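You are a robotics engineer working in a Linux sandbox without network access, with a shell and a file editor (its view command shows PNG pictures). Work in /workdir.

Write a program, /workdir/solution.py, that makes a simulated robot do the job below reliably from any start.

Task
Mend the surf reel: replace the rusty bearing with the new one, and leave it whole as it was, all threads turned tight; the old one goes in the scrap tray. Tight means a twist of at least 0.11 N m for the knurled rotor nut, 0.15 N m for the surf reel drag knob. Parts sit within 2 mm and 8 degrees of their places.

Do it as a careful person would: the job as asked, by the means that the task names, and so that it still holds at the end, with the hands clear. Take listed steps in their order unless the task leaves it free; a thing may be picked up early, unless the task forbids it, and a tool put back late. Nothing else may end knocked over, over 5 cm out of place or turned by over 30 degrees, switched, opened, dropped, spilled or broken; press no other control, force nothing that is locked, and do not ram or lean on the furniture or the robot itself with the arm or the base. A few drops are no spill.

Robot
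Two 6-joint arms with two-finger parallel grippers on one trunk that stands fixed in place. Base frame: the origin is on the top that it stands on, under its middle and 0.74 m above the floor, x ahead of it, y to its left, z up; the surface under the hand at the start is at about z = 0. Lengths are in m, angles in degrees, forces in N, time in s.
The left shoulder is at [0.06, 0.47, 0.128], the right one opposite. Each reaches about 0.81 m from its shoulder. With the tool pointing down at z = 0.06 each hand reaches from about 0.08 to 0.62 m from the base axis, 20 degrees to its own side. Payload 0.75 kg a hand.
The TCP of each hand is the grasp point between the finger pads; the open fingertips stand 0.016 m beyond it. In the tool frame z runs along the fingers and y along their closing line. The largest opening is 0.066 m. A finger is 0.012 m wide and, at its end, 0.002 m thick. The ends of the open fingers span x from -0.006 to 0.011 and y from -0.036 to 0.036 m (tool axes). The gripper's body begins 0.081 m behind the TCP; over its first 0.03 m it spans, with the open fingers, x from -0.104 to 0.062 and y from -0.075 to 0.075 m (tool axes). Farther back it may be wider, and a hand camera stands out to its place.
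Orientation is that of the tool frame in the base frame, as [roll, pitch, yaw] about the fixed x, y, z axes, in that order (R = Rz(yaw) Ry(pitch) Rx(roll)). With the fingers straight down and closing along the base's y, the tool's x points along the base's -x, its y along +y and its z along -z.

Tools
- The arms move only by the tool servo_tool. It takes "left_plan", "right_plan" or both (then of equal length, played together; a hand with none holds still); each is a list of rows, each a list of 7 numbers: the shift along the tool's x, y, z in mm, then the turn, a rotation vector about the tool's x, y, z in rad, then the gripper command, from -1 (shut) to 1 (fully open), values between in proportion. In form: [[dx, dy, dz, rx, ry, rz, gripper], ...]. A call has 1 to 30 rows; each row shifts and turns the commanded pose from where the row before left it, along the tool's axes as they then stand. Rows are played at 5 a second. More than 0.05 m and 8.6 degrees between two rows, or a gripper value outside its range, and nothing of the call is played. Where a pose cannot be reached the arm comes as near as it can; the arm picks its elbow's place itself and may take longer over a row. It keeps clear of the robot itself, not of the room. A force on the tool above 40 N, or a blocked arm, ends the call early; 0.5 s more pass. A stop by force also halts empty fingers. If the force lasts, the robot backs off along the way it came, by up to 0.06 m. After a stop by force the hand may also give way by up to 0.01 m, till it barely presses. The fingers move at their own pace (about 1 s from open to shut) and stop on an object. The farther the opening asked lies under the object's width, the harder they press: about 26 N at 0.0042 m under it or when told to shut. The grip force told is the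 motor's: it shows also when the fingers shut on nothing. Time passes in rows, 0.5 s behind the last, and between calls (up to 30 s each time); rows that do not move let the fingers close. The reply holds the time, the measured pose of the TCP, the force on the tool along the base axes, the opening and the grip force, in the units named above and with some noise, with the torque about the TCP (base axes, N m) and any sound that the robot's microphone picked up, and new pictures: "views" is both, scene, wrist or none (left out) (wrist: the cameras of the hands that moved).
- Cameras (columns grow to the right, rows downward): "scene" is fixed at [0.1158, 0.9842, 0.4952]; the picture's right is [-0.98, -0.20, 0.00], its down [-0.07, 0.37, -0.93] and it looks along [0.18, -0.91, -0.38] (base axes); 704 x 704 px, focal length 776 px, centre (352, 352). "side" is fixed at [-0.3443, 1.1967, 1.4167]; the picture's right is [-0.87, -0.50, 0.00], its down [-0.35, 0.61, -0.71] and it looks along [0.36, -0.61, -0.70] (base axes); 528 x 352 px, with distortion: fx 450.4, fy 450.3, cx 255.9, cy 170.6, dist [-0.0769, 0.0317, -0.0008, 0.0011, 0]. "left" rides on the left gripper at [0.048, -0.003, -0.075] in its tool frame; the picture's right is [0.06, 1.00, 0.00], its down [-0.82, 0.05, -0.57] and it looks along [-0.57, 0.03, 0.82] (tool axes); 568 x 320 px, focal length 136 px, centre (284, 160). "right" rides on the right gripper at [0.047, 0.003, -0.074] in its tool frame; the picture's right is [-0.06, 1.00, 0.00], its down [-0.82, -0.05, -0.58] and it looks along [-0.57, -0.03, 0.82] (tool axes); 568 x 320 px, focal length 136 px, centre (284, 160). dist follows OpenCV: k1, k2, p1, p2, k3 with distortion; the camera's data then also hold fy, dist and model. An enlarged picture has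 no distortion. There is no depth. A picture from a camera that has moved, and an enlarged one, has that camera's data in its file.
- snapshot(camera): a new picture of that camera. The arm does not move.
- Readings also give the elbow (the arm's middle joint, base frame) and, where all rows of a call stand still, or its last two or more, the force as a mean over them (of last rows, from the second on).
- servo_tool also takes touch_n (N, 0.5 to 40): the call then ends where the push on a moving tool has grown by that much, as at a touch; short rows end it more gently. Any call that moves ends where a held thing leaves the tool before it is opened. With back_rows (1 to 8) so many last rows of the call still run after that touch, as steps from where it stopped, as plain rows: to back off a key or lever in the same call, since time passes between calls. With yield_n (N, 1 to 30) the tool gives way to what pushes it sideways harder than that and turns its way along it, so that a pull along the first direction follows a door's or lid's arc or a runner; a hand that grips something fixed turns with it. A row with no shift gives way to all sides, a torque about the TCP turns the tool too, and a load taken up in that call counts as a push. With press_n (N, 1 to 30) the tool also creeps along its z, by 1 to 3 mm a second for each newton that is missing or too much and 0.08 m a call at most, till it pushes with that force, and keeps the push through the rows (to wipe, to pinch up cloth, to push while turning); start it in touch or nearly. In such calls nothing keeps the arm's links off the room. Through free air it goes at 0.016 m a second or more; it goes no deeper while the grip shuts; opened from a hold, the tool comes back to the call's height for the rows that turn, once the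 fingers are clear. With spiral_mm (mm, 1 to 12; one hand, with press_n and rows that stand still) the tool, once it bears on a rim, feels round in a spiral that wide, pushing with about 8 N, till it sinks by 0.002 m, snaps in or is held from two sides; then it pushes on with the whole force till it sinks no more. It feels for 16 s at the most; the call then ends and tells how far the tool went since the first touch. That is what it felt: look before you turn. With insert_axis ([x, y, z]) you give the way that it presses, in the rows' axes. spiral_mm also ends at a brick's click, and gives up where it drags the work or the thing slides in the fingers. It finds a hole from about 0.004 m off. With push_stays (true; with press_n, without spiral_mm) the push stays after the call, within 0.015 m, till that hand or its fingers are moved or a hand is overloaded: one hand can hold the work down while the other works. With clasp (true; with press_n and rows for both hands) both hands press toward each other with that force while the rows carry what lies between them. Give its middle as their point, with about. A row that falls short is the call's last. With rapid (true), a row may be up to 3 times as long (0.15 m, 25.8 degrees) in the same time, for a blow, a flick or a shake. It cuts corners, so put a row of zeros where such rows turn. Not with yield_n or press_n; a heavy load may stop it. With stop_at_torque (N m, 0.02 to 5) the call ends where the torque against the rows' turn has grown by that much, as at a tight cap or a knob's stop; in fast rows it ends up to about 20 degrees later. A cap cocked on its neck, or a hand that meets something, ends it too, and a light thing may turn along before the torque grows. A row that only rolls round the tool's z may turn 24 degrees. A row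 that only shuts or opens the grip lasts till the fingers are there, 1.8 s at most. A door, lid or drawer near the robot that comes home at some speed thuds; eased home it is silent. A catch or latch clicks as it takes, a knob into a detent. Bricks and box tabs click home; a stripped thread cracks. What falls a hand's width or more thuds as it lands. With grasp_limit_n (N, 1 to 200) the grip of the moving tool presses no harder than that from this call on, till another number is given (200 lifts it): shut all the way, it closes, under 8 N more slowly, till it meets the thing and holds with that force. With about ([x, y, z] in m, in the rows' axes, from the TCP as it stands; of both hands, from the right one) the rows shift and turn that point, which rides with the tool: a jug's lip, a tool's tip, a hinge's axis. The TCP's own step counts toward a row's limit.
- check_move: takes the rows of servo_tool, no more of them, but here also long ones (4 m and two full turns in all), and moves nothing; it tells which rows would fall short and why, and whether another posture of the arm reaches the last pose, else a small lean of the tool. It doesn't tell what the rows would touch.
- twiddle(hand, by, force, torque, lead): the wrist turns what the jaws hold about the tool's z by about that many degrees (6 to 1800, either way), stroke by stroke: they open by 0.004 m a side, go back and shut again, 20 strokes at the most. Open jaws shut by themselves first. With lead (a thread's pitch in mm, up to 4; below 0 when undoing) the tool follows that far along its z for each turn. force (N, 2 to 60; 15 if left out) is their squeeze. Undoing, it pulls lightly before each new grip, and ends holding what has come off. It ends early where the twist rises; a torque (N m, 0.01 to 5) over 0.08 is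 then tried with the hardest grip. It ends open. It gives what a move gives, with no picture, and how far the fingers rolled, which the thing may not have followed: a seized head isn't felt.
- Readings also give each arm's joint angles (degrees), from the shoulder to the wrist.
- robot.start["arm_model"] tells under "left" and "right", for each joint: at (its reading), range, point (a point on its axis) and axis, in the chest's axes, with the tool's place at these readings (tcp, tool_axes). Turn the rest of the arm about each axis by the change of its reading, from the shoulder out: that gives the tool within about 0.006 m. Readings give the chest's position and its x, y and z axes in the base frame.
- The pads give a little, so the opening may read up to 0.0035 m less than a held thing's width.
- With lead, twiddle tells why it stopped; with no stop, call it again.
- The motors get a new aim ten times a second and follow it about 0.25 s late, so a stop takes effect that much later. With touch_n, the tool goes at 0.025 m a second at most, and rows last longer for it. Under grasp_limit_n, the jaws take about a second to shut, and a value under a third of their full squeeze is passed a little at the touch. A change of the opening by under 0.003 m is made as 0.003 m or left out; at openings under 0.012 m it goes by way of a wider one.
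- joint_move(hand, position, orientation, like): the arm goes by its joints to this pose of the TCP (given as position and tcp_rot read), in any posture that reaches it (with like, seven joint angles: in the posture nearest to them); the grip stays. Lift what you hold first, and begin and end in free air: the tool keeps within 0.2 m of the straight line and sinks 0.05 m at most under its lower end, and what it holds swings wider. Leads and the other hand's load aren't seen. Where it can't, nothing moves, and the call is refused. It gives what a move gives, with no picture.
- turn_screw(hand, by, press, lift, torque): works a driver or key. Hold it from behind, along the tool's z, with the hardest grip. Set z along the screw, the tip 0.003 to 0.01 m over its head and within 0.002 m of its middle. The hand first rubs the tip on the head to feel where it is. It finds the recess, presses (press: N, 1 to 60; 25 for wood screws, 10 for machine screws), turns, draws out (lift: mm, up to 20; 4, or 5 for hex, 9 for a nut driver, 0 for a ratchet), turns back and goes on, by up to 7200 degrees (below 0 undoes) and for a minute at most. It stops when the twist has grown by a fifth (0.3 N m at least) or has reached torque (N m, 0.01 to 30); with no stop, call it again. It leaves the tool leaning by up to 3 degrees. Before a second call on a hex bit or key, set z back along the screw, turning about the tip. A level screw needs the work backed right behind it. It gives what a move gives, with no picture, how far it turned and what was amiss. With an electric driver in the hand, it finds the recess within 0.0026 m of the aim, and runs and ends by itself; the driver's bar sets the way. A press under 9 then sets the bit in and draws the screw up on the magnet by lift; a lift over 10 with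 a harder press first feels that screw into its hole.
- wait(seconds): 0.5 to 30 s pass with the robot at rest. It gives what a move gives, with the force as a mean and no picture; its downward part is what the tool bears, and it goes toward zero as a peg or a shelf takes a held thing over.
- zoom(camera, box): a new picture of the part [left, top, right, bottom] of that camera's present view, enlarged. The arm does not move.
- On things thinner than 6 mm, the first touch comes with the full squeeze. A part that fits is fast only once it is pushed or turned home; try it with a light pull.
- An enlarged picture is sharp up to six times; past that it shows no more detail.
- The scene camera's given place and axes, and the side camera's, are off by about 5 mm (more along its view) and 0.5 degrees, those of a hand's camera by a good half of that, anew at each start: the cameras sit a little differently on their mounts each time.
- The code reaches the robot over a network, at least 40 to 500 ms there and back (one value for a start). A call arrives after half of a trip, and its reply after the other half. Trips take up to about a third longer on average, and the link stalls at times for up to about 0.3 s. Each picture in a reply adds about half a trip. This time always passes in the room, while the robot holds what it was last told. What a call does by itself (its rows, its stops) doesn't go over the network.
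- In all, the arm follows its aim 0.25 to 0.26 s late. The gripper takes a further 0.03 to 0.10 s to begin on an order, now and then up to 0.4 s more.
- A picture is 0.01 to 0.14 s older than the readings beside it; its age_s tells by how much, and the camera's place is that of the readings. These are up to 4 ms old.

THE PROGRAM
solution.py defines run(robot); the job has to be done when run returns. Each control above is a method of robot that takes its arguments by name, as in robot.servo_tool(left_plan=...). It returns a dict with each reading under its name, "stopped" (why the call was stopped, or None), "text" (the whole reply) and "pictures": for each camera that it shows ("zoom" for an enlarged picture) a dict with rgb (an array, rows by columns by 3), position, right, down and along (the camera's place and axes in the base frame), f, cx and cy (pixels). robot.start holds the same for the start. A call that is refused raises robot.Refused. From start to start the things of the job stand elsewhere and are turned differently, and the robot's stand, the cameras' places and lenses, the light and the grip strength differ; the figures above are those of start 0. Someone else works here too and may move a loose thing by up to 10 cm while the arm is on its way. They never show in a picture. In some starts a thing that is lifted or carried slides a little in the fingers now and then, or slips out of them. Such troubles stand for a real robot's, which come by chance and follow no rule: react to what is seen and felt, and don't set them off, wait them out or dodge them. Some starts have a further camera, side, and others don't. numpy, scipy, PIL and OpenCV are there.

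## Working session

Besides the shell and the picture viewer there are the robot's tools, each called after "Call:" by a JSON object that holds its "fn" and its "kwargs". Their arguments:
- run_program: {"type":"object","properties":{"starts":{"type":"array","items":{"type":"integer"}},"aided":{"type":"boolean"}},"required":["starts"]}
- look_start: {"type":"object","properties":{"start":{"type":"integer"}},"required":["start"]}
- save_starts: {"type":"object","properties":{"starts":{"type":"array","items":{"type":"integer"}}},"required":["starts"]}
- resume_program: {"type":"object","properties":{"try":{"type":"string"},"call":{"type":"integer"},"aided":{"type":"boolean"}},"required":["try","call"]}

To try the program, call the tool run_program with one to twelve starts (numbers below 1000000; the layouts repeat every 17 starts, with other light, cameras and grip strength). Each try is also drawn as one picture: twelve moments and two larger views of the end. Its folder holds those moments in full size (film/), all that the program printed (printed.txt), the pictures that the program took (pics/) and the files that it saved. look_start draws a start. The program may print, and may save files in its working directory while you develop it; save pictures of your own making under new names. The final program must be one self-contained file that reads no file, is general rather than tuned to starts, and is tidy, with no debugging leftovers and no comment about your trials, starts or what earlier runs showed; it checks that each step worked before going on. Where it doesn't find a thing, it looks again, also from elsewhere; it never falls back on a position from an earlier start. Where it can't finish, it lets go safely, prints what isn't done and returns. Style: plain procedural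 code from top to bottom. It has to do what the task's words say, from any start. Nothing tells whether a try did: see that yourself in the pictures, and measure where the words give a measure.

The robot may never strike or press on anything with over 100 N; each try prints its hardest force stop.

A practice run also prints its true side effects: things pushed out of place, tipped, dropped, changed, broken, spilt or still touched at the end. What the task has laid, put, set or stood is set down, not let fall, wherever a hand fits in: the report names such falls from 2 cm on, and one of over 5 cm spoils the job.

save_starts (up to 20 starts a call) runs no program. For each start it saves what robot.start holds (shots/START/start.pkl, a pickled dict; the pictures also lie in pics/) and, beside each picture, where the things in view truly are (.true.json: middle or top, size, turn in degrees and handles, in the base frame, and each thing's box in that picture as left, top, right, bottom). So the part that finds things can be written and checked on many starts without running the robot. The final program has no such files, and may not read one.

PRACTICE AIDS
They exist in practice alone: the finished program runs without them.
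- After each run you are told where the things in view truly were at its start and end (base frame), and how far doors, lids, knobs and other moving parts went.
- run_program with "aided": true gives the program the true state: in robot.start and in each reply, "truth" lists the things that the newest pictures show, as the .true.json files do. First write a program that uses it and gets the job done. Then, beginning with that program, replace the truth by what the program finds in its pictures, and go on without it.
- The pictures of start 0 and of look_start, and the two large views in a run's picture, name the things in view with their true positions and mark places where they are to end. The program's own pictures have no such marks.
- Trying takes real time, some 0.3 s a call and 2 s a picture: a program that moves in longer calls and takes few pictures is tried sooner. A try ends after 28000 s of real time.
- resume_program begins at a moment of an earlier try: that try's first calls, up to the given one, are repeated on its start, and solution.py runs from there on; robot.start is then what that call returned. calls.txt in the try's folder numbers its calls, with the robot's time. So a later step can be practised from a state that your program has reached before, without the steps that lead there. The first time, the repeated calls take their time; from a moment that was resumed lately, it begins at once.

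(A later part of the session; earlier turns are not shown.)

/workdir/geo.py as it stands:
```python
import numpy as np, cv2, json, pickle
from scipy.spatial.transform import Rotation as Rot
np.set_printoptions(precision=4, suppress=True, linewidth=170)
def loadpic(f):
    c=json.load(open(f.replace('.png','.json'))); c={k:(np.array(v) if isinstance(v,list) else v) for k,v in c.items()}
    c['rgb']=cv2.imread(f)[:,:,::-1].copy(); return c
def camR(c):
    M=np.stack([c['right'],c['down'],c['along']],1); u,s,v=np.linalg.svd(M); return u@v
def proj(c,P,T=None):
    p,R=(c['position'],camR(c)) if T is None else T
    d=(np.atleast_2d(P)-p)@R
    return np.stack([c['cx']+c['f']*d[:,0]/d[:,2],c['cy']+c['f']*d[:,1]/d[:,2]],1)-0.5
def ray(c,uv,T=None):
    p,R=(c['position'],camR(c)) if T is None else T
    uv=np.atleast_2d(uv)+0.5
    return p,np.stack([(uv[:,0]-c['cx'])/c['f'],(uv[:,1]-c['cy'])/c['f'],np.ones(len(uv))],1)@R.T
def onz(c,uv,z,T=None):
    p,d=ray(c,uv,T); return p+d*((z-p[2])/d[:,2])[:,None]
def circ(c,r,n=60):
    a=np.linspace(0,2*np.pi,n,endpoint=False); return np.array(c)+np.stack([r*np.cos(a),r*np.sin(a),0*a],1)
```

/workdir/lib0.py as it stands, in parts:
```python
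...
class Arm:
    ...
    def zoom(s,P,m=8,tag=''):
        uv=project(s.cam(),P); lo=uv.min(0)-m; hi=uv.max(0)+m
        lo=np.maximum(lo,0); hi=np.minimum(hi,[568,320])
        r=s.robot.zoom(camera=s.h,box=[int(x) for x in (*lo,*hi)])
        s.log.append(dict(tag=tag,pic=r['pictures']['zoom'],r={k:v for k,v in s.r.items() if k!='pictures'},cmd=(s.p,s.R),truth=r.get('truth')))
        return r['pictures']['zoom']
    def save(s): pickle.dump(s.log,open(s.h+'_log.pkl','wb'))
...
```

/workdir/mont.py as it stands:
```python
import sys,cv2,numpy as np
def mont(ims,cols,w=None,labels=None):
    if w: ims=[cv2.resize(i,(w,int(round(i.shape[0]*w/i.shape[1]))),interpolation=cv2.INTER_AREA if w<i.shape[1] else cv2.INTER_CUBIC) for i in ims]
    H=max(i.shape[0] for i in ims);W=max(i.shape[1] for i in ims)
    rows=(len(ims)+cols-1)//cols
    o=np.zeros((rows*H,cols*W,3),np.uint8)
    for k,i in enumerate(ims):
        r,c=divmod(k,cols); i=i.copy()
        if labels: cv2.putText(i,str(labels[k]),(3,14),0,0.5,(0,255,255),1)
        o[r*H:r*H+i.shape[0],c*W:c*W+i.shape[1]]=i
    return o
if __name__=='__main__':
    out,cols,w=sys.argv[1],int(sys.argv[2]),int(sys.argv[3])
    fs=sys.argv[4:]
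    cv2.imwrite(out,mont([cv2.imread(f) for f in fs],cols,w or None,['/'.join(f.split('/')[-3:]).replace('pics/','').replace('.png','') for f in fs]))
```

```bash
cd /workdir; cat runs/005*/printed.txt | tail -27
```

```text
left_grip_width: 0.066
left_finger_force: 0.0
left_joint angles: [-0.2, -19.1, 0.0, 90.9, 0.1, 108.9, -0.2]
left_elbow: [0.0179, 0.4701, 0.4309]
right_position: [0.3281, -0.1021, 0.2331]
right_tcp_rot: [-178.9, -0.7, -179.8]
right_wrist_force: [-1.8, -2.7, -0.2]
right_ft_torque: [-0.06, 0.09, 0.02]
right_grip_width: 0.066
right_finger_force: 0.1
right_joint angles: [53.9, 21.1, 0.0, 60.1, 0.0, 100.2, 53.7]
right_elbow: [0.1559, -0.3381, 0.3869]
chest position: [0.0001, 0.0001, 0.1279]
chest axes: [[1.0, 0.0, 0.0], [0.0, 1.0, 0.0], [0.0, 0.0, 1.0]]
[ 53.88    20.8796  58.9927   0.0376 100.1483  53.8345]
joint 0 0.10:0.07 0.20:0.10 0.30:0.11 0.40:0.26 0.50:0.32 0.60:0.43 0.70:0.53 0.60:0.57 0.50:0.57 0.40:0.56 0.30:0.46 0.20:0.16 0.10:0.16 0.00:0.14 -0.10:0.00 -0.20:-0.03 -0.30:-0.07 -0.40:-0.24 -0.50:-0.26 -0.60:-0.43 -0.70:-0.41 -0.50:-0.41 -0.30:-0.38 -0.10:-0.15 0.00:-0.13 [-0.126   0.6601  0.5891 -0.1029 -0.0876  0.1518]
joint 1 0.30:0.66 0.60:0.77 0.90:0.75 1.20:1.34 1.50:1.36 1.80:1.89 2.10:2.17 1.80:2.25 1.50:2.19 1.20:2.21 0.90:2.16 0.60:2.19 0.30:1.77 0.00:1.74 -0.30:1.40 -0.60:1.18 -0.90:0.74 -1.20:0.21 -1.50:0.23 -1.80:-0.07 -2.10:-0.34 -1.50:-0.29 -0.90:-0.41 -0.30:-0.11 0.00:0.13 [ 0.0512  0.1272  0.619   0.0306 -0.1067  0.1545]
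joint 2 0.20:0.68 0.40:0.99 0.60:1.04 0.80:1.21 1.00:1.23 1.20:1.61 1.40:1.64 1.20:1.59 1.00:1.56 0.80:1.15 0.60:1.11 0.40:0.98 0.20:0.68 0.00:0.44 -0.20:0.38 -0.40:0.44 -0.60:0.34 -0.80:0.31 -1.00:-0.27 -1.20:-0.46 -1.40:-0.55 -1.00:-0.57 -0.60:-0.41 -0.20:-0.12 0.00:0.16 [-0.0526  0.811   0.1583  0.0141  0.0306  0.0456]
joint 3 0.15:-0.05 0.30:0.18 0.45:0.18 0.60:0.40 0.75:0.40 0.90:0.68 1.05:0.91 0.90:0.91 0.75:0.91 0.60:0.91 0.45:0.91 0.30:0.32 0.15:0.32 0.00:0.32 -0.15:0.31 -0.30:-0.29 -0.45:-0.42 -0.60:-0.42 -0.75:-0.39 -0.90:-0.93 -1.05:-0.89 -0.75:-0.92 -0.45:-0.69 -0.15:-0.39 0.00:-0.39 [-0.0662  0.7813  0.5948 -0.3895 -0.171  -0.0338]
joint 4 0.15:-0.03 0.30:-0.03 0.45:-0.03 0.60:0.74 0.75:0.71 0.90:0.71 1.05:0.71 0.90:0.80 0.75:0.79 0.60:0.37 0.45:0.30 0.30:0.32 0.15:0.26 0.00:0.29 -0.15:-0.39 -0.30:-0.39 -0.45:-0.35 -0.60:-0.33 -0.75:-0.29 -0.90:-0.27 -1.05:-0.81 -0.75:-0.89 -0.45:-0.94 -0.15:-0.67 0.00:-0.59 [-0.0019  0.8219  0.5645 -0.0909 -0.5852 -0.0192]
joint 5 0.15:-0.02 0.30:-0.01 0.45:0.38 0.60:0.39 0.75:0.70 0.90:0.69 1.05:0.67 0.90:0.67 0.75:0.67 0.60:0.65 0.45:0.69 0.30:0.68 0.15:0.37 0.00:-0.11 -0.15:-0.11 -0.30:-0.11 -0.45:-0.41 -0.60:-0.41 -0.75:-0.41 -0.90:-0.41 -1.05:-0.72 -0.75:-0.72 -0.45:-0.69 -0.15:-0.39 0.00:-0.40 [-0.0005  0.8589  0.182   0.0271  0.0992 -0.4013]
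joint 0 2.00:1.99/1.98(-0.07) 4.00:3.84/3.84(0.02) 2.00:2.09/2.09(-0.06) 0.00:0.18/0.17(0.01) -2.00:-2.13/-2.10(0.00) 0.00:0.11/0.10(-0.08) [ 0.1061  0.8127  0.2951 -0.0843  0.1934 -0.0146]
joint 1 2.00:2.14/2.27(-0.31) 4.00:4.36/4.37(-0.11) 2.00:3.91/3.96(0.47) 0.00:1.85/1.80(0.18) -2.00:0.13/-0.06(0.04) 0.00:0.13/0.13(-0.42) [ 0.0806  0.1307  0.4767 -0.1576 -0.2254 -0.0465]
joint 2 2.00:1.81/1.83(-0.29) 4.00:3.91/3.91(-0.34) 2.00:2.81/2.68(0.75) 0.00:1.09/0.99(0.79) -2.00:-0.95/-1.14(0.67) 0.00:0.10/0.15(-0.48) [ 0.0332  0.6461  0.1024  0.028  -0.1088 -0.0639]
joint 3 2.00:1.79/1.80(-0.00) 4.00:3.54/3.56(-0.11) 2.00:2.00/2.00(0.02) 0.00:0.24/0.24(0.04) -2.00:-2.01/-2.01(-0.02) 0.00:-0.16/-0.14(-0.08) [ 0.0899  0.7509  0.8159 -0.1643 -0.3244  0.0577]
joint 4 2.00:1.39/1.39(-0.11) 4.00:3.52/3.63(-0.14) 2.00:2.08/2.08(-0.19) 0.00:-0.04/-0.07(-0.17) -2.00:-1.65/-1.61(0.26) 0.00:-0.39/-0.41(-0.14) [ 0.0823  0.6793  0.6531 -0.0674 -0.3914  0.0677]
joint 5 2.00:1.96/1.96(-0.00) 4.00:4.07/4.06(-0.02) 2.00:2.11/2.10(0.02) 0.00:0.18/0.17(-0.00) -2.00:-1.74/-1.72(0.01) 0.00:-0.31/-0.32(0.00) [ 0.1035  0.6983  0.5497 -0.0311 -0.0275 -0.3078]
```

```bash
cd /workdir
cat lib0.py > solution.py; cat >> solution.py <<'E'
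def run(robot):
    a=Arm(robot,'right'); b=Arm(robot,'left')
    for g in (1,0,-1):
        robot.servo_tool(right_plan=[[0,0,0,0,0,0,g]],left_plan=[[0,0,0,0,0,0,g]]); r=robot.wait(seconds=1)
        for x in (a,b):
            x.r=r; c=robot.zoom(camera=x.h,box=[204,110,364,200])['pictures']['zoom']
            x.log.append(dict(pic=c,r={k:v for k,v in r.items() if k!='pictures'}))
    a.save(); b.save()
E
```

```text
(no output)
```

Call:
{"fn": "run_program", "kwargs": {"starts": [0,4,5,7,9,11]}}

```text
start 0: the program ran to its end; ended at 14 s after 12 calls; force stops 0; side effects: none; picture: runs/006_start0/film.png
truly, at the start (base frame, m): new bearing middle [0.229, -0.115, 0.005], turned 141.0 degrees; reel rotor middle [0.225, 0.02, 0.114], turned -90.0 degrees; surf reel spool middle [0.24, 0.02, 0.141], turned -90.0 degrees; surf reel drag knob middle [0.24, 0.02, 0.169], turned -90.0 degrees; scrap top [0.24, 0.21, 0.004], turned -90.0 degrees; scrap tray middle [0.24, 0.21, 0.012], turned -90.0 degrees; leaflet middle [0.529, 0.33, 0.133], turned -96.0 degrees
truly, at the end (base frame, m): new bearing middle [0.229, -0.115, 0.005], turned 141.0 degrees; reel rotor middle [0.225, 0.02, 0.114], turned -90.0 degrees; surf reel spool middle [0.24, 0.02, 0.141], turned -90.0 degrees; surf reel drag knob middle [0.24, 0.02, 0.169], turned -90.0 degrees; scrap top [0.24, 0.21, 0.004], turned -90.0 degrees; scrap tray middle [0.24, 0.21, 0.012], turned -90.0 degrees; leaflet middle [0.529, 0.33, 0.133], turned -96.0 degrees

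start 4: the program ran to its end; ended at 9 s after 12 calls; force stops 0; side effects: none; picture: runs/006_start4/film.png
truly, at the start (base frame, m): new bearing middle [0.34, 0.004, 0.005], turned -77.0 degrees; reel rotor middle [0.275, -0.08, 0.114], turned -90.0 degrees; surf reel spool middle [0.29, -0.08, 0.141], turned -90.0 degrees; surf reel drag knob middle [0.29, -0.08, 0.169], turned -90.0 degrees; scrap top [0.29, 0.11, 0.004], turned -90.0 degrees; scrap tray middle [0.29, 0.11, 0.012], turned -90.0 degrees; leaflet middle [0.589, 0.15, 0.133], turned -95.0 degrees
truly, at the end (base frame, m): new bearing middle [0.34, 0.004, 0.005], turned -77.0 degrees; reel rotor middle [0.275, -0.08, 0.114], turned -90.0 degrees; surf reel spool middle [0.29, -0.08, 0.141], turned -90.0 degrees; surf reel drag knob middle [0.29, -0.08, 0.169], turned -90.0 degrees; scrap top [0.29, 0.11, 0.004], turned -90.0 degrees; scrap tray middle [0.29, 0.11, 0.012], turned -90.0 degrees; leaflet middle [0.589, 0.15, 0.133], turned -95.0 degrees

start 5: the program ran to its end; ended at 10 s after 12 calls; force stops 0; side effects: none; picture: runs/006_start5/film.png
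truly, at the start (base frame, m): new bearing middle [0.367, -0.12, 0.005], turned -133.0 degrees; reel rotor middle [0.225, 0.02, 0.114], turned -90.0 degrees; surf reel spool middle [0.24, 0.02, 0.141], turned -90.0 degrees; surf reel drag knob middle [0.24, 0.02, 0.169], turned -90.0 degrees; scrap top [0.24, 0.21, 0.004], turned -90.0 degrees; leaflet middle [0.513, 0.241, 0.133], turned -73.0 degrees; scrap tray middle [0.24, 0.21, 0.012], turned -90.0 degrees
truly, at the end (base frame, m): new bearing middle [0.367, -0.12, 0.005], turned -133.0 degrees; reel rotor middle [0.225, 0.02, 0.114], turned -90.0 degrees; surf reel spool middle [0.24, 0.02, 0.141], turned -90.0 degrees; surf reel drag knob middle [0.24, 0.02, 0.169], turned -90.0 degrees; scrap top [0.24, 0.21, 0.004], turned -90.0 degrees; leaflet middle [0.513, 0.241, 0.133], turned -73.0 degrees; scrap tray middle [0.24, 0.21, 0.012], turned -90.0 degrees

start 7: the program ran to its end; ended at 9 s after 12 calls; force stops 0; side effects: none; picture: runs/006_start7/film.png
truly, at the start (base frame, m): new bearing middle [0.425, -0.065, 0.005], turned 69.0 degrees; reel rotor middle [0.275, 0.02, 0.114], turned -90.0 degrees; surf reel spool middle [0.29, 0.02, 0.141], turned -90.0 degrees; surf reel drag knob middle [0.29, 0.02, 0.169], turned -90.0 degrees; scrap top [0.29, 0.21, 0.004], turned -90.0 degrees; scrap tray middle [0.29, 0.21, 0.012], turned -90.0 degrees; leaflet middle [0.508, 0.323, 0.133], turned -104.0 degrees
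truly, at the end (base frame, m): new bearing middle [0.425, -0.065, 0.005], turned 69.0 degrees; reel rotor middle [0.275, 0.02, 0.114], turned -90.0 degrees; surf reel spool middle [0.29, 0.02, 0.141], turned -90.0 degrees; surf reel drag knob middle [0.29, 0.02, 0.169], turned -90.0 degrees; scrap top [0.29, 0.21, 0.004], turned -90.0 degrees; scrap tray middle [0.29, 0.21, 0.012], turned -90.0 degrees; leaflet middle [0.508, 0.323, 0.133], turned -104.0 degrees

start 9: the program ran to its end; ended at 14 s after 12 calls; force stops 0; side effects: none; picture: runs/006_start9/film.png
truly, at the start (base frame, m): new bearing middle [0.3, -0.123, 0.005], turned 138.0 degrees; reel rotor middle [0.275, 0.02, 0.114], turned -90.0 degrees; surf reel spool middle [0.29, 0.02, 0.141], turned -90.0 degrees; surf reel drag knob middle [0.29, 0.02, 0.169], turned -90.0 degrees; scrap top [0.29, 0.21, 0.004], turned -90.0 degrees; scrap tray middle [0.29, 0.21, 0.012], turned -90.0 degrees; leaflet middle [0.61, 0.223, 0.133], turned -86.0 degrees
truly, at the end (base frame, m): new bearing middle [0.3, -0.123, 0.005], turned 138.0 degrees; reel rotor middle [0.275, 0.02, 0.114], turned -90.0 degrees; surf reel spool middle [0.29, 0.02, 0.141], turned -90.0 degrees; surf reel drag knob middle [0.29, 0.02, 0.169], turned -90.0 degrees; scrap top [0.29, 0.21, 0.004], turned -90.0 degrees; scrap tray middle [0.29, 0.21, 0.012], turned -90.0 degrees; leaflet middle [0.61, 0.223, 0.133], turned -86.0 degrees

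start 11: the program ran to its end; ended at 9 s after 12 calls; force stops 0; side effects: none; picture: runs/006_start11/film.png
truly, at the start (base frame, m): new bearing middle [0.225, -0.113, 0.005], turned 90.0 degrees; reel rotor middle [0.275, -0.03, 0.114], turned -90.0 degrees; surf reel spool middle [0.29, -0.03, 0.141], turned -90.0 degrees; surf reel drag knob middle [0.29, -0.03, 0.169], turned -90.0 degrees; scrap top [0.29, 0.16, 0.004], turned -90.0 degrees; scrap tray middle [0.29, 0.16, 0.012], turned -90.0 degrees; leaflet middle [0.458, 0.364, 0.133], turned -92.0 degrees
truly, at the end (base frame, m): new bearing middle [0.225, -0.113, 0.005], turned 90.0 degrees; reel rotor middle [0.275, -0.03, 0.114], turned -90.0 degrees; surf reel spool middle [0.29, -0.03, 0.141], turned -90.0 degrees; surf reel drag knob middle [0.29, -0.03, 0.169], turned -90.0 degrees; scrap top [0.29, 0.16, 0.004], turned -90.0 degrees; scrap tray middle [0.29, 0.16, 0.012], turned -90.0 degrees; leaflet middle [0.458, 0.364, 0.133], turned -92.0 degrees
```

```bash
cd /workdir; ls runs; python3 mont.py v/a.png 2 850 $(ls runs/*_start0/pics/*zoom.png | tail -6); python3 -c "
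from geo import *
for i in range(17):
    s=pickle.load(open(f'shots/{i}/start.pkl','rb'))
    o=[]
    for h in ('right','left'):
        c=s['pictures'][h]; R=Rot.from_euler('xyz',s[h+'_tcp_rot'],degrees=True).as_matrix()
        o+=[(R.T@(c['position']-s[h+'_position'])*1000).round(1),Rot.from_matrix(R.T@camR(c)).as_euler('xyz',degrees=True).round(1),c['f']]
    print(i,*o)
"
```

```text
002_start1
003_start1
004_start4
005_start6
006_start0
006_start11
006_start4
006_start5
006_start7
006_start9
0 [ 46.8   3.6 -73.6] [-35.2   0.   93.4] 136.4 [ 48.   -4.5 -74.5] [-35.2   0.1  86.6] 136.4
1 [ 47.1   3.5 -74.5] [-35.1   0.   93.5] 136.4 [ 49.6  -3.9 -74.6] [-35.1   0.   86.6] 136.4
2 [ 46.4   3.  -73.8] [-35.1  -0.   93.4] 136.4 [ 49.8  -2.7 -74.9] [-35.2  -0.   86.5] 136.4
3 [ 47.    2.5 -74.8] [-35.1   0.1  93.3] 136.4 [ 48.5  -2.  -74.6] [-35.    0.1  86.5] 136.4
4 [ 47.2   2.5 -74.8] [-35.1   0.   93.5] 136.4 [ 48.1  -1.2 -74.7] [-35.1   0.   86.6] 136.4
5 [ 46.3   2.8 -74.8] [-35.1   0.1  93.3] 136.4 [ 49.5  -1.6 -74.3] [-35.2   0.1  86.5] 136.4
6 [ 47.9   2.4 -74.8] [-35.   -0.1  93.4] 136.4 [ 46.1  -1.7 -75. ] [-35.   -0.   86.5] 136.4
7 [ 48.2   2.6 -74.9] [-35.1   0.   93.3] 136.4 [ 45.   -3.1 -74.7] [-35.1   0.   86.4] 136.4
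8 [ 47.7   3.5 -74.8] [-35.    0.   93.4] 136.4 [ 47.9  -4.9 -74.8] [-35.1   0.   86.5] 136.4
9 [ 48.    3.2 -74.8] [-35.1   0.   93.4] 136.4 [ 47.   -4.4 -74.6] [-35.2   0.1  86.5] 136.4
10 [ 47.5   3.4 -75.2] [-35.2  -0.   93.5] 136.4 [ 49.1  -3.7 -74.9] [-35.2   0.   86.7] 136.4
11 [ 46.8   3.4 -74.6] [-35.2  -0.   93.5] 136.4 [ 49.6  -2.8 -74.4] [-35.2  -0.1  86.7] 136.4
12 [ 47.4   3.4 -75. ] [-35.1   0.1  93.4] 136.4 [ 48.8  -3.1 -74.9] [-35.2   0.1  86.6] 136.4
13 [ 47.6   3.6 -74.4] [-35.1  -0.1  93.4] 136.4 [ 48.5  -4.3 -74.7] [-35.2  -0.   86.6] 136.4
14 [ 47.7   3.7 -74.6] [-35.2   0.   93.5] 136.4 [ 47.6  -5.1 -74.5] [-35.2   0.1  86.7] 136.4
15 [ 46.6   2.9 -74.5] [-35.1   0.   93.4] 136.4 [ 49.6  -2.1 -74.6] [-35.1   0.   86.6] 136.4
16 [ 47.9   3.2 -74.7] [-35.1  -0.   93.4] 136.4 [ 47.   -4.  -74.9] [-35.1  -0.   86.6] 136.4
```

View /workdir/v/a.png

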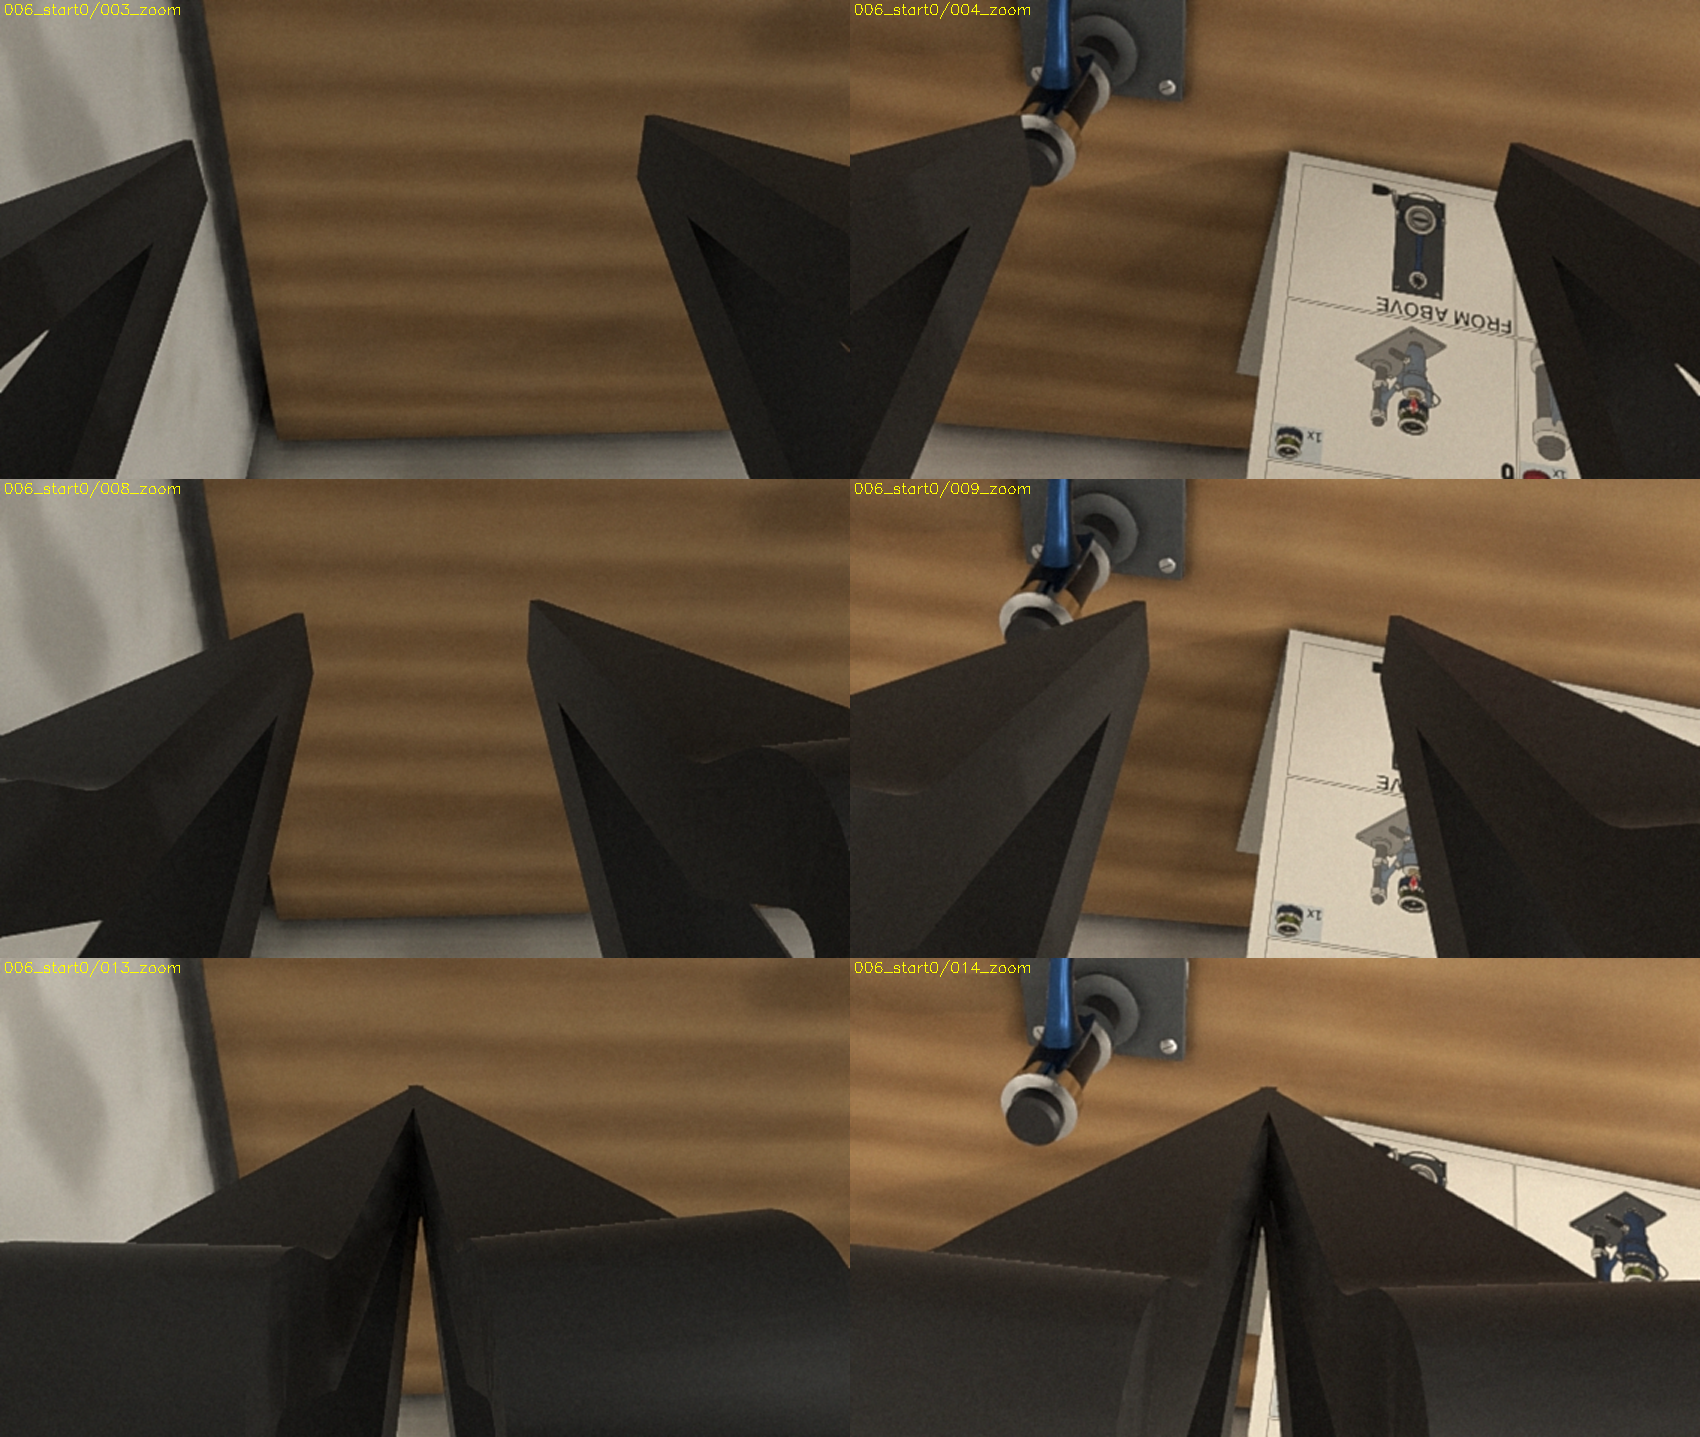

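```bash
cd /workdir; cat > fing1.py <<'E'
from geo import *
import glob
from scipy.optimize import least_squares
def corners(c):
    g=cv2.GaussianBlur(c['rgb'].astype(np.float32),(0,0),.7)[...,0]
    m=(g<0.5*(np.median(g[-20:,:30])+np.median(g[:60]))).astype(np.uint8)
    m=cv2.morphologyEx(m,cv2.MORPH_OPEN,np.ones((3,3)))
    n,l=cv2.connectedComponents(m); out=[]
    for x,s in ((20,1),(545,-1)):
        k=l[300,x]; cs=max(cv2.findContours((l==k).astype(np.uint8),cv2.RETR_EXTERNAL,cv2.CHAIN_APPROX_NONE)[0],key=len)[:,0].astype(float)
        out+= [cs[np.argmax(cs@[s*.8,-1])],cs[np.argmax(cs@[s,0.05])]]
    return np.array(out)
for d in sorted(glob.glob('runs/006*')):
  for h in ('right','left'):
    L=pickle.load(open(f'{d}/{h}_log.pkl','rb')); o=[]
    for l in L[:2]:
        c=l['pic']; r=l['r']; R=Rot.from_euler('xyz',r[h+'_tcp_rot'],degrees=True).as_matrix(); T=(R.T@(c['position']-r[h+'_position']),R.T@camR(c))
        uv=corners(c); o+=[r[h+'_grip_width'],((uv+.5-[c['cx'],c['cy']])/c['f']*1000).round().astype(int).ravel()]
    print(d[9:],h,(T[0]*1000).round(1),*o)
E
python3 fing1.py
```

```text
start0 right [ 46.7   3.6 -73.7] 0.066 [-323 -172 -302  -87  307 -207  294 -118] 0.033 [ 585 -366  585  293 -358 -366 -585  266]
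start0 left [ 48.   -4.4 -74.5] 0.066 [-117 -366  -38  264  325 -168  305  -79] 0.033 [  15 -153   15 -139  162 -178  137 -102]
start11 right [ 46.7   3.4 -74.6] 0.066 [-352 -213 -325 -120  148 -366  141 -120] 0.0329 [ 585 -236  585  293 -585  -89 -585  293]
start11 left [ 49.6  -2.8 -74.5] 0.066 [-284 -366 -253 -120  371 -195  346 -100] 0.0329 [ 585 -261  585 -257  243 -242  183 -112]
start4 right [ 47.2   2.5 -74.8] 0.0661 [-321 -186 -300  -94  195 -366  195 -230] 0.0331 [-156 -197 -141 -104  193 -366  119  270]
start4 left [ 47.9  -1.  -74.8] 0.0661 [-360 -366 -307 -151  362 -205  336 -114] 0.0331 [ 585  -77  585  257 -340 -341 -342 -325]
start5 right [ 46.3   2.9 -74.8] 0.0659 [-313 -151 -292  -63  338 -201  315 -104] 0.0331 [-156 -160 -141  -75  166 -180   53  264]
start5 left [ 49.6  -1.6 -74.3] 0.0659 [-255 -189 -255 -184  342 -228  315 -106] 0.0331 [-185 -232 -181 -133  168 -207  154 -108]
start7 right [ 48.3   2.7 -74.7] 0.0659 [-309 -366 -162  293  367 -199  352 -106] 0.033 [-305 -366 -123  -79  199 -191  191 -102]
start7 left [ 45.2  -3.1 -74.8] 0.0659 [-181 -366    5 -197  338 -178  315  -89] 0.033 [-181 -366    5 -201  172 -189  152  -17]
start9 right [ 48.1   3.4 -74.6] 0.066 [-354 -219 -331 -122  137 -366  131 -286] 0.033 [ 395 -310  585  293 -585  -98 -585  293]
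start9 left [ 47.   -4.4 -74.6] 0.066 [-181 -366 -177  -91  323 -207  300 -112] 0.033 [-189 -366 -181 -143 -187 -366 -313  293]
```

```bash
cd /workdir; cat > fing2.py <<'E'
from geo import *
import glob, itertools
from scipy.optimize import least_squares
from mont import mont
def model(D,w):
    xn,xf,y0,t,ax,ay,cx,cy=D; P=[];Tn=[];N=[]
    for s in (-1,1):
        for a,d,L,n in (((xn,s*(w/2+y0+t),16),(ax,s*ay,-1),np.linspace(1,14,14),(1,0,0)),((xn,s*(w/2+y0),16),(xf-xn,0,0),np.linspace(.12,.88,10),(0,-s,0)),((xf,s*(w/2+y0),16),(cx,s*cy,-1),np.linspace(1.5,30,14),(0,-s,0))):
            P.append(np.array(a)+L[:,None]*d); Tn.append(np.tile(d,(len(L),1))); N.append(np.tile(n,(len(L),1)))
    return np.concatenate(P)/1000,np.concatenate(Tn),np.concatenate(N)
def frame(c,T,M):
    P,Tn,N=M; uv=proj(c,P,T); tg=proj(c,P+1e-5*Tn,T)-uv; n=np.stack([-tg[:,1],tg[:,0]],1); n/=np.linalg.norm(n,axis=1)[:,None]
    return uv,n*np.sign(((proj(c,P+1e-4*N,T)-uv)*n).sum(1))[:,None]
def samp(im,g): return cv2.remap(im,g[...,0].astype(np.float32),g[...,1].astype(np.float32),cv2.INTER_LINEAR,borderMode=cv2.BORDER_REPLICATE)
def search(im,uv,n,re):
    s=np.arange(-re-1,re+1.01,.5); v=samp(im,uv[:,None]+s[None,:,None]*n[:,None]); dv=v[:,2:]-v[:,:-2]
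    i=np.clip(dv.argmax(1),1,dv.shape[1]-2); j=np.arange(len(uv)); a,b,e=dv[j,i-1],dv[j,i],dv[j,i+1]
    return uv+(s[1:-1][i]+.5*np.clip(.5*(a-e)/(a-2*b+e-1e-9),-1,1))[:,None]*n,(b>5)&(b>=a)&(b>=e)
D=np.array([6,-6,0,1.,.35,.5,-.15,.08]); cams=[]
for d in sorted(glob.glob('runs/006*')):
  for h in ('right','left'):
    L=pickle.load(open(f'{d}/{h}_log.pkl','rb')); V=[]
    for l in L[:2]:
        c=l['pic']; r=l['r']; R=Rot.from_euler('xyz',r[h+'_tcp_rot'],degrees=True).as_matrix(); T=(R.T@(c['position']-r[h+'_position']),R.T@camR(c))
        V.append((c,r[h+'_grip_width']*1000,cv2.GaussianBlur(c['rgb'].astype(np.float32).mean(2),(0,0),.7)))
    cams.append([d[9:]+h,T,V,np.zeros(6)])
def app(T,x): return T[0]+x[:3]/1000,Rot.from_rotvec(np.radians(x[3:])).as_matrix()@T[1]
for it,re in enumerate((12,10,6,6,4,3,3)):
    MM=[]
    for cm in cams:
        _,T,V,x=cm
        if it in (0,3):
            c,w,im=V[0]; M=model(D,w); best=[]
            uv,n=frame(c,T,M); li=np.log(im+10)
            for g in itertools.product(np.arange(-8,8.1,1),np.arange(-8,8.1,1),np.arange(-8,8.1,2)):
                uv=proj(c,M[0],(T[0]+np.array(g)/1000,T[1])); best.append((np.minimum(samp(li,(uv+5*n)[None])-samp(li,(uv-5*n)[None]),.6).sum(),g))
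            x=cm[3]=np.r_[max(best)[1],0,0,0]
        m=[]
        for c,w,im in V:
            uv,n=frame(c,app(T,x),model(D,w)); m.append((n,*search(im,uv,n,re)))
        MM.append(m)
    def F(z):
        out=[]
        for k,(cm,m) in enumerate(zip(cams,MM)):
            x=z[8+6*k:][:6]
            for (c,w,im),(n,q,ok) in zip(cm[2],m): out.append(((proj(c,model(z[:8],w)[0],app(cm[1],x))-q)*n).sum(1)[ok])
            out.append(x/[3,3,3,.3,.3,.3]*.5)
        return np.r_[np.concatenate(out),z[2]*20]
    r=least_squares(F,np.r_[D,np.concatenate([c[3] for c in cams])],loss='soft_l1',f_scale=re/6,max_nfev=8,x_scale='jac'); D=r.x[:8]
    for k,cm in enumerate(cams): cm[3]=r.x[8+6*k:][:6]
    print(D.round(3),np.median(abs(r.fun)))
ims=[]
for nm,T,V,x in cams:
    print(nm,x.round(2),(app(T,x)[0]*1000).round(1)); c,w,_=V[0]; im=c['rgb'][:,:,::-1].copy()
    for u in proj(c,model(D,w)[0],app(T,x)): cv2.circle(im,tuple(np.int32(u*16)),14,(0,0,255),-1,cv2.LINE_AA,4)
    ims.append(im)
cv2.imwrite('v/a.png',mont(ims,3,480))
E
time python3 fing2.py
```

```text
[ 6.051 -4.673  0.095  3.283  0.248  0.003 -0.261  0.069] 0.4614316871591748
[ 6.001 -3.915 -0.076  2.727  0.264  0.152 -0.325  0.089] 0.30625802977355
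[ 6.727 -3.169 -0.127  2.223  0.233  0.305 -0.352  0.099] 0.21435300748240252
[ 6.577 -3.204 -0.124  2.314  0.223  0.37  -0.357  0.099] 0.20995849722202886
[ 8.282 -1.556 -0.123  2.094  0.208  0.424 -0.356  0.099] 0.18444115710504888
[ 8.336 -1.479 -0.128  2.147  0.209  0.418 -0.358  0.1  ] 0.1709816447961655
[ 8.337 -1.482 -0.127  2.132  0.21   0.417 -0.357  0.1  ] 0.16777333325274013
start0right [ 5.53  1.27 -7.69  0.49  0.08  0.15] [ 52.2   4.9 -81.4]
start0left [ 1.82  2.64  0.58 -0.06 -0.19  0.02] [ 49.8  -1.8 -73.9]
start11right [-2.39 -0.7   0.26 -0.11  0.27 -0.13] [ 44.3   2.6 -74.3]
start11left [-2.91 -2.37  0.78 -0.15 -0.18 -0.07] [ 46.7  -5.2 -73.7]
start4right [ 0.42 -0.86 -0.03  0.32  0.02  0.3 ] [ 47.6   1.6 -74.9]
start4left [-1.68 -3.64 -1.25  0.17 -0.09 -0.17] [ 46.3  -4.6 -76.1]
start5right [ 6.84 -0.31 -3.59  0.12  0.02  0.39] [ 53.1   2.6 -78.4]
start5left [-4.06 -0.52  1.82 -0.11 -0.11 -0.29] [ 45.6  -2.1 -72.5]
start7right [ 2.52 -2.48 -1.05  0.35  0.04  0.22] [ 50.8   0.2 -75.8]
start7left [ 3.02 -0.11 -0.05 -0.17  0.08 -0.1 ] [ 48.2  -3.3 -74.8]
start9right [-3.69 -0.09  0.28  0.   -0.25  0.1 ] [ 44.4   3.3 -74.3]
start9left [-1.37  2.28 -1.58 -0.22  0.13 -0.79] [ 45.6  -2.1 -76.2]
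real	0m12.666s
user	0m15.465s
sys	0m0.127s
```

View /workdir/v/a.png

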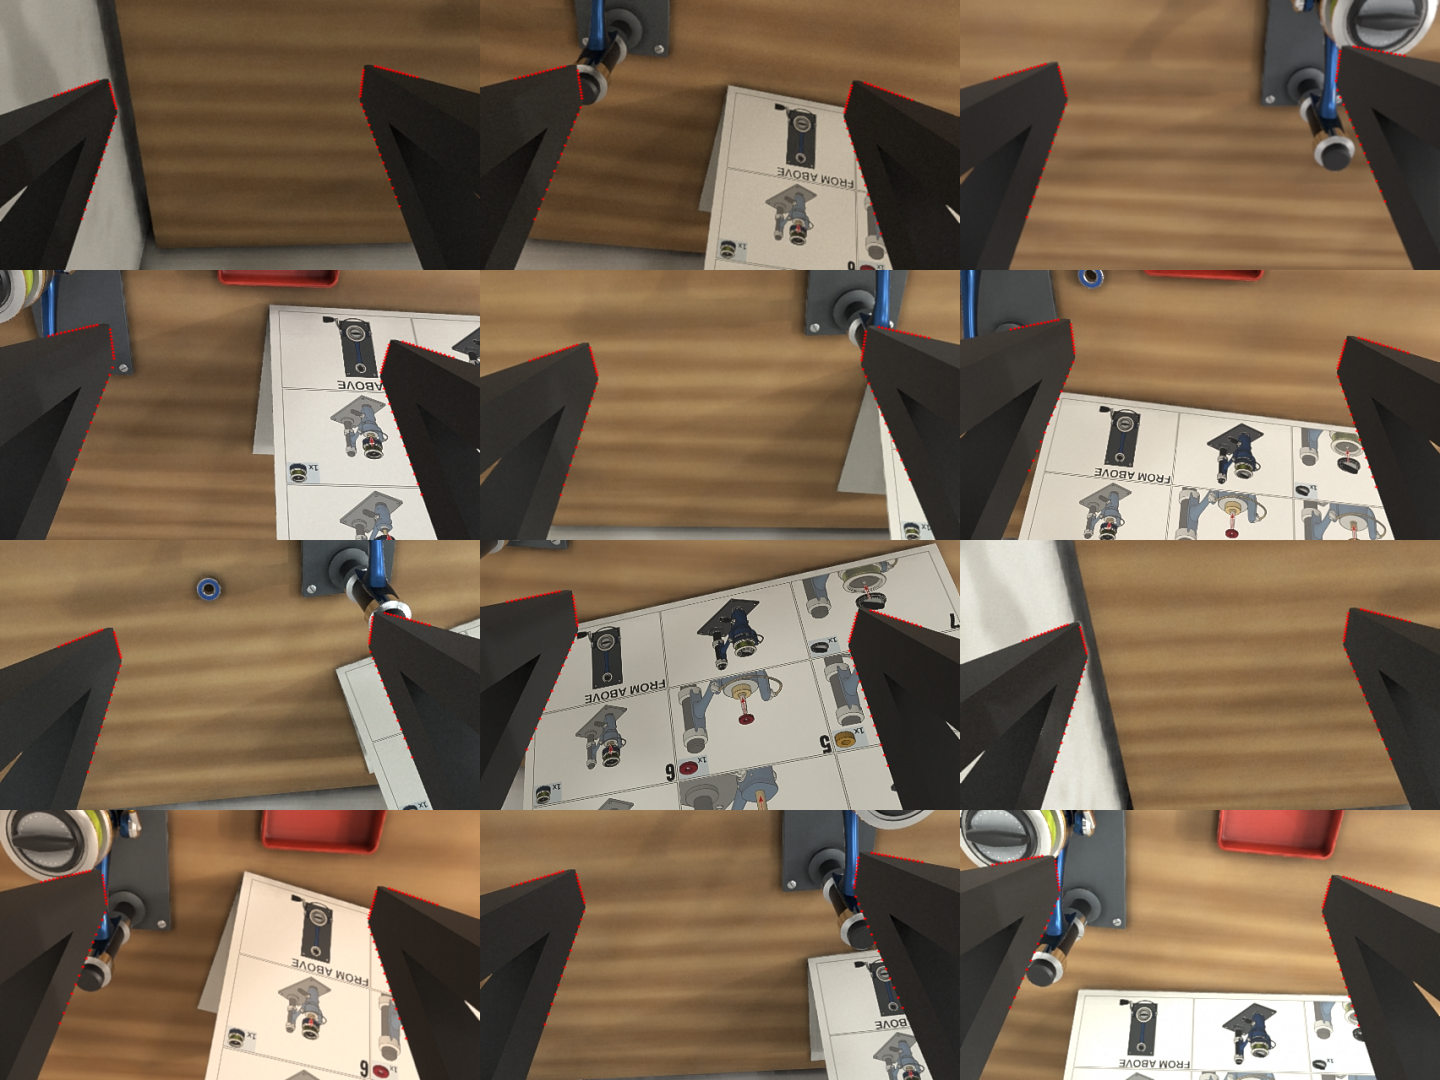

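```bash
cd /workdir
python3 - <<'E'
import cv2,json
from mont import mont
ims=[];lab=[]
for i in range(17):
    h='left' if i in(0,2,7) else 'right'
    ims.append(cv2.imread(f'shots/{i}/pics/000_{h}.png')[:200,60:508]);lab.append(f'{i}{h}')
cv2.imwrite('v/a.png',mont(ims,4,None,lab))
E
```

```text
(no output)
```

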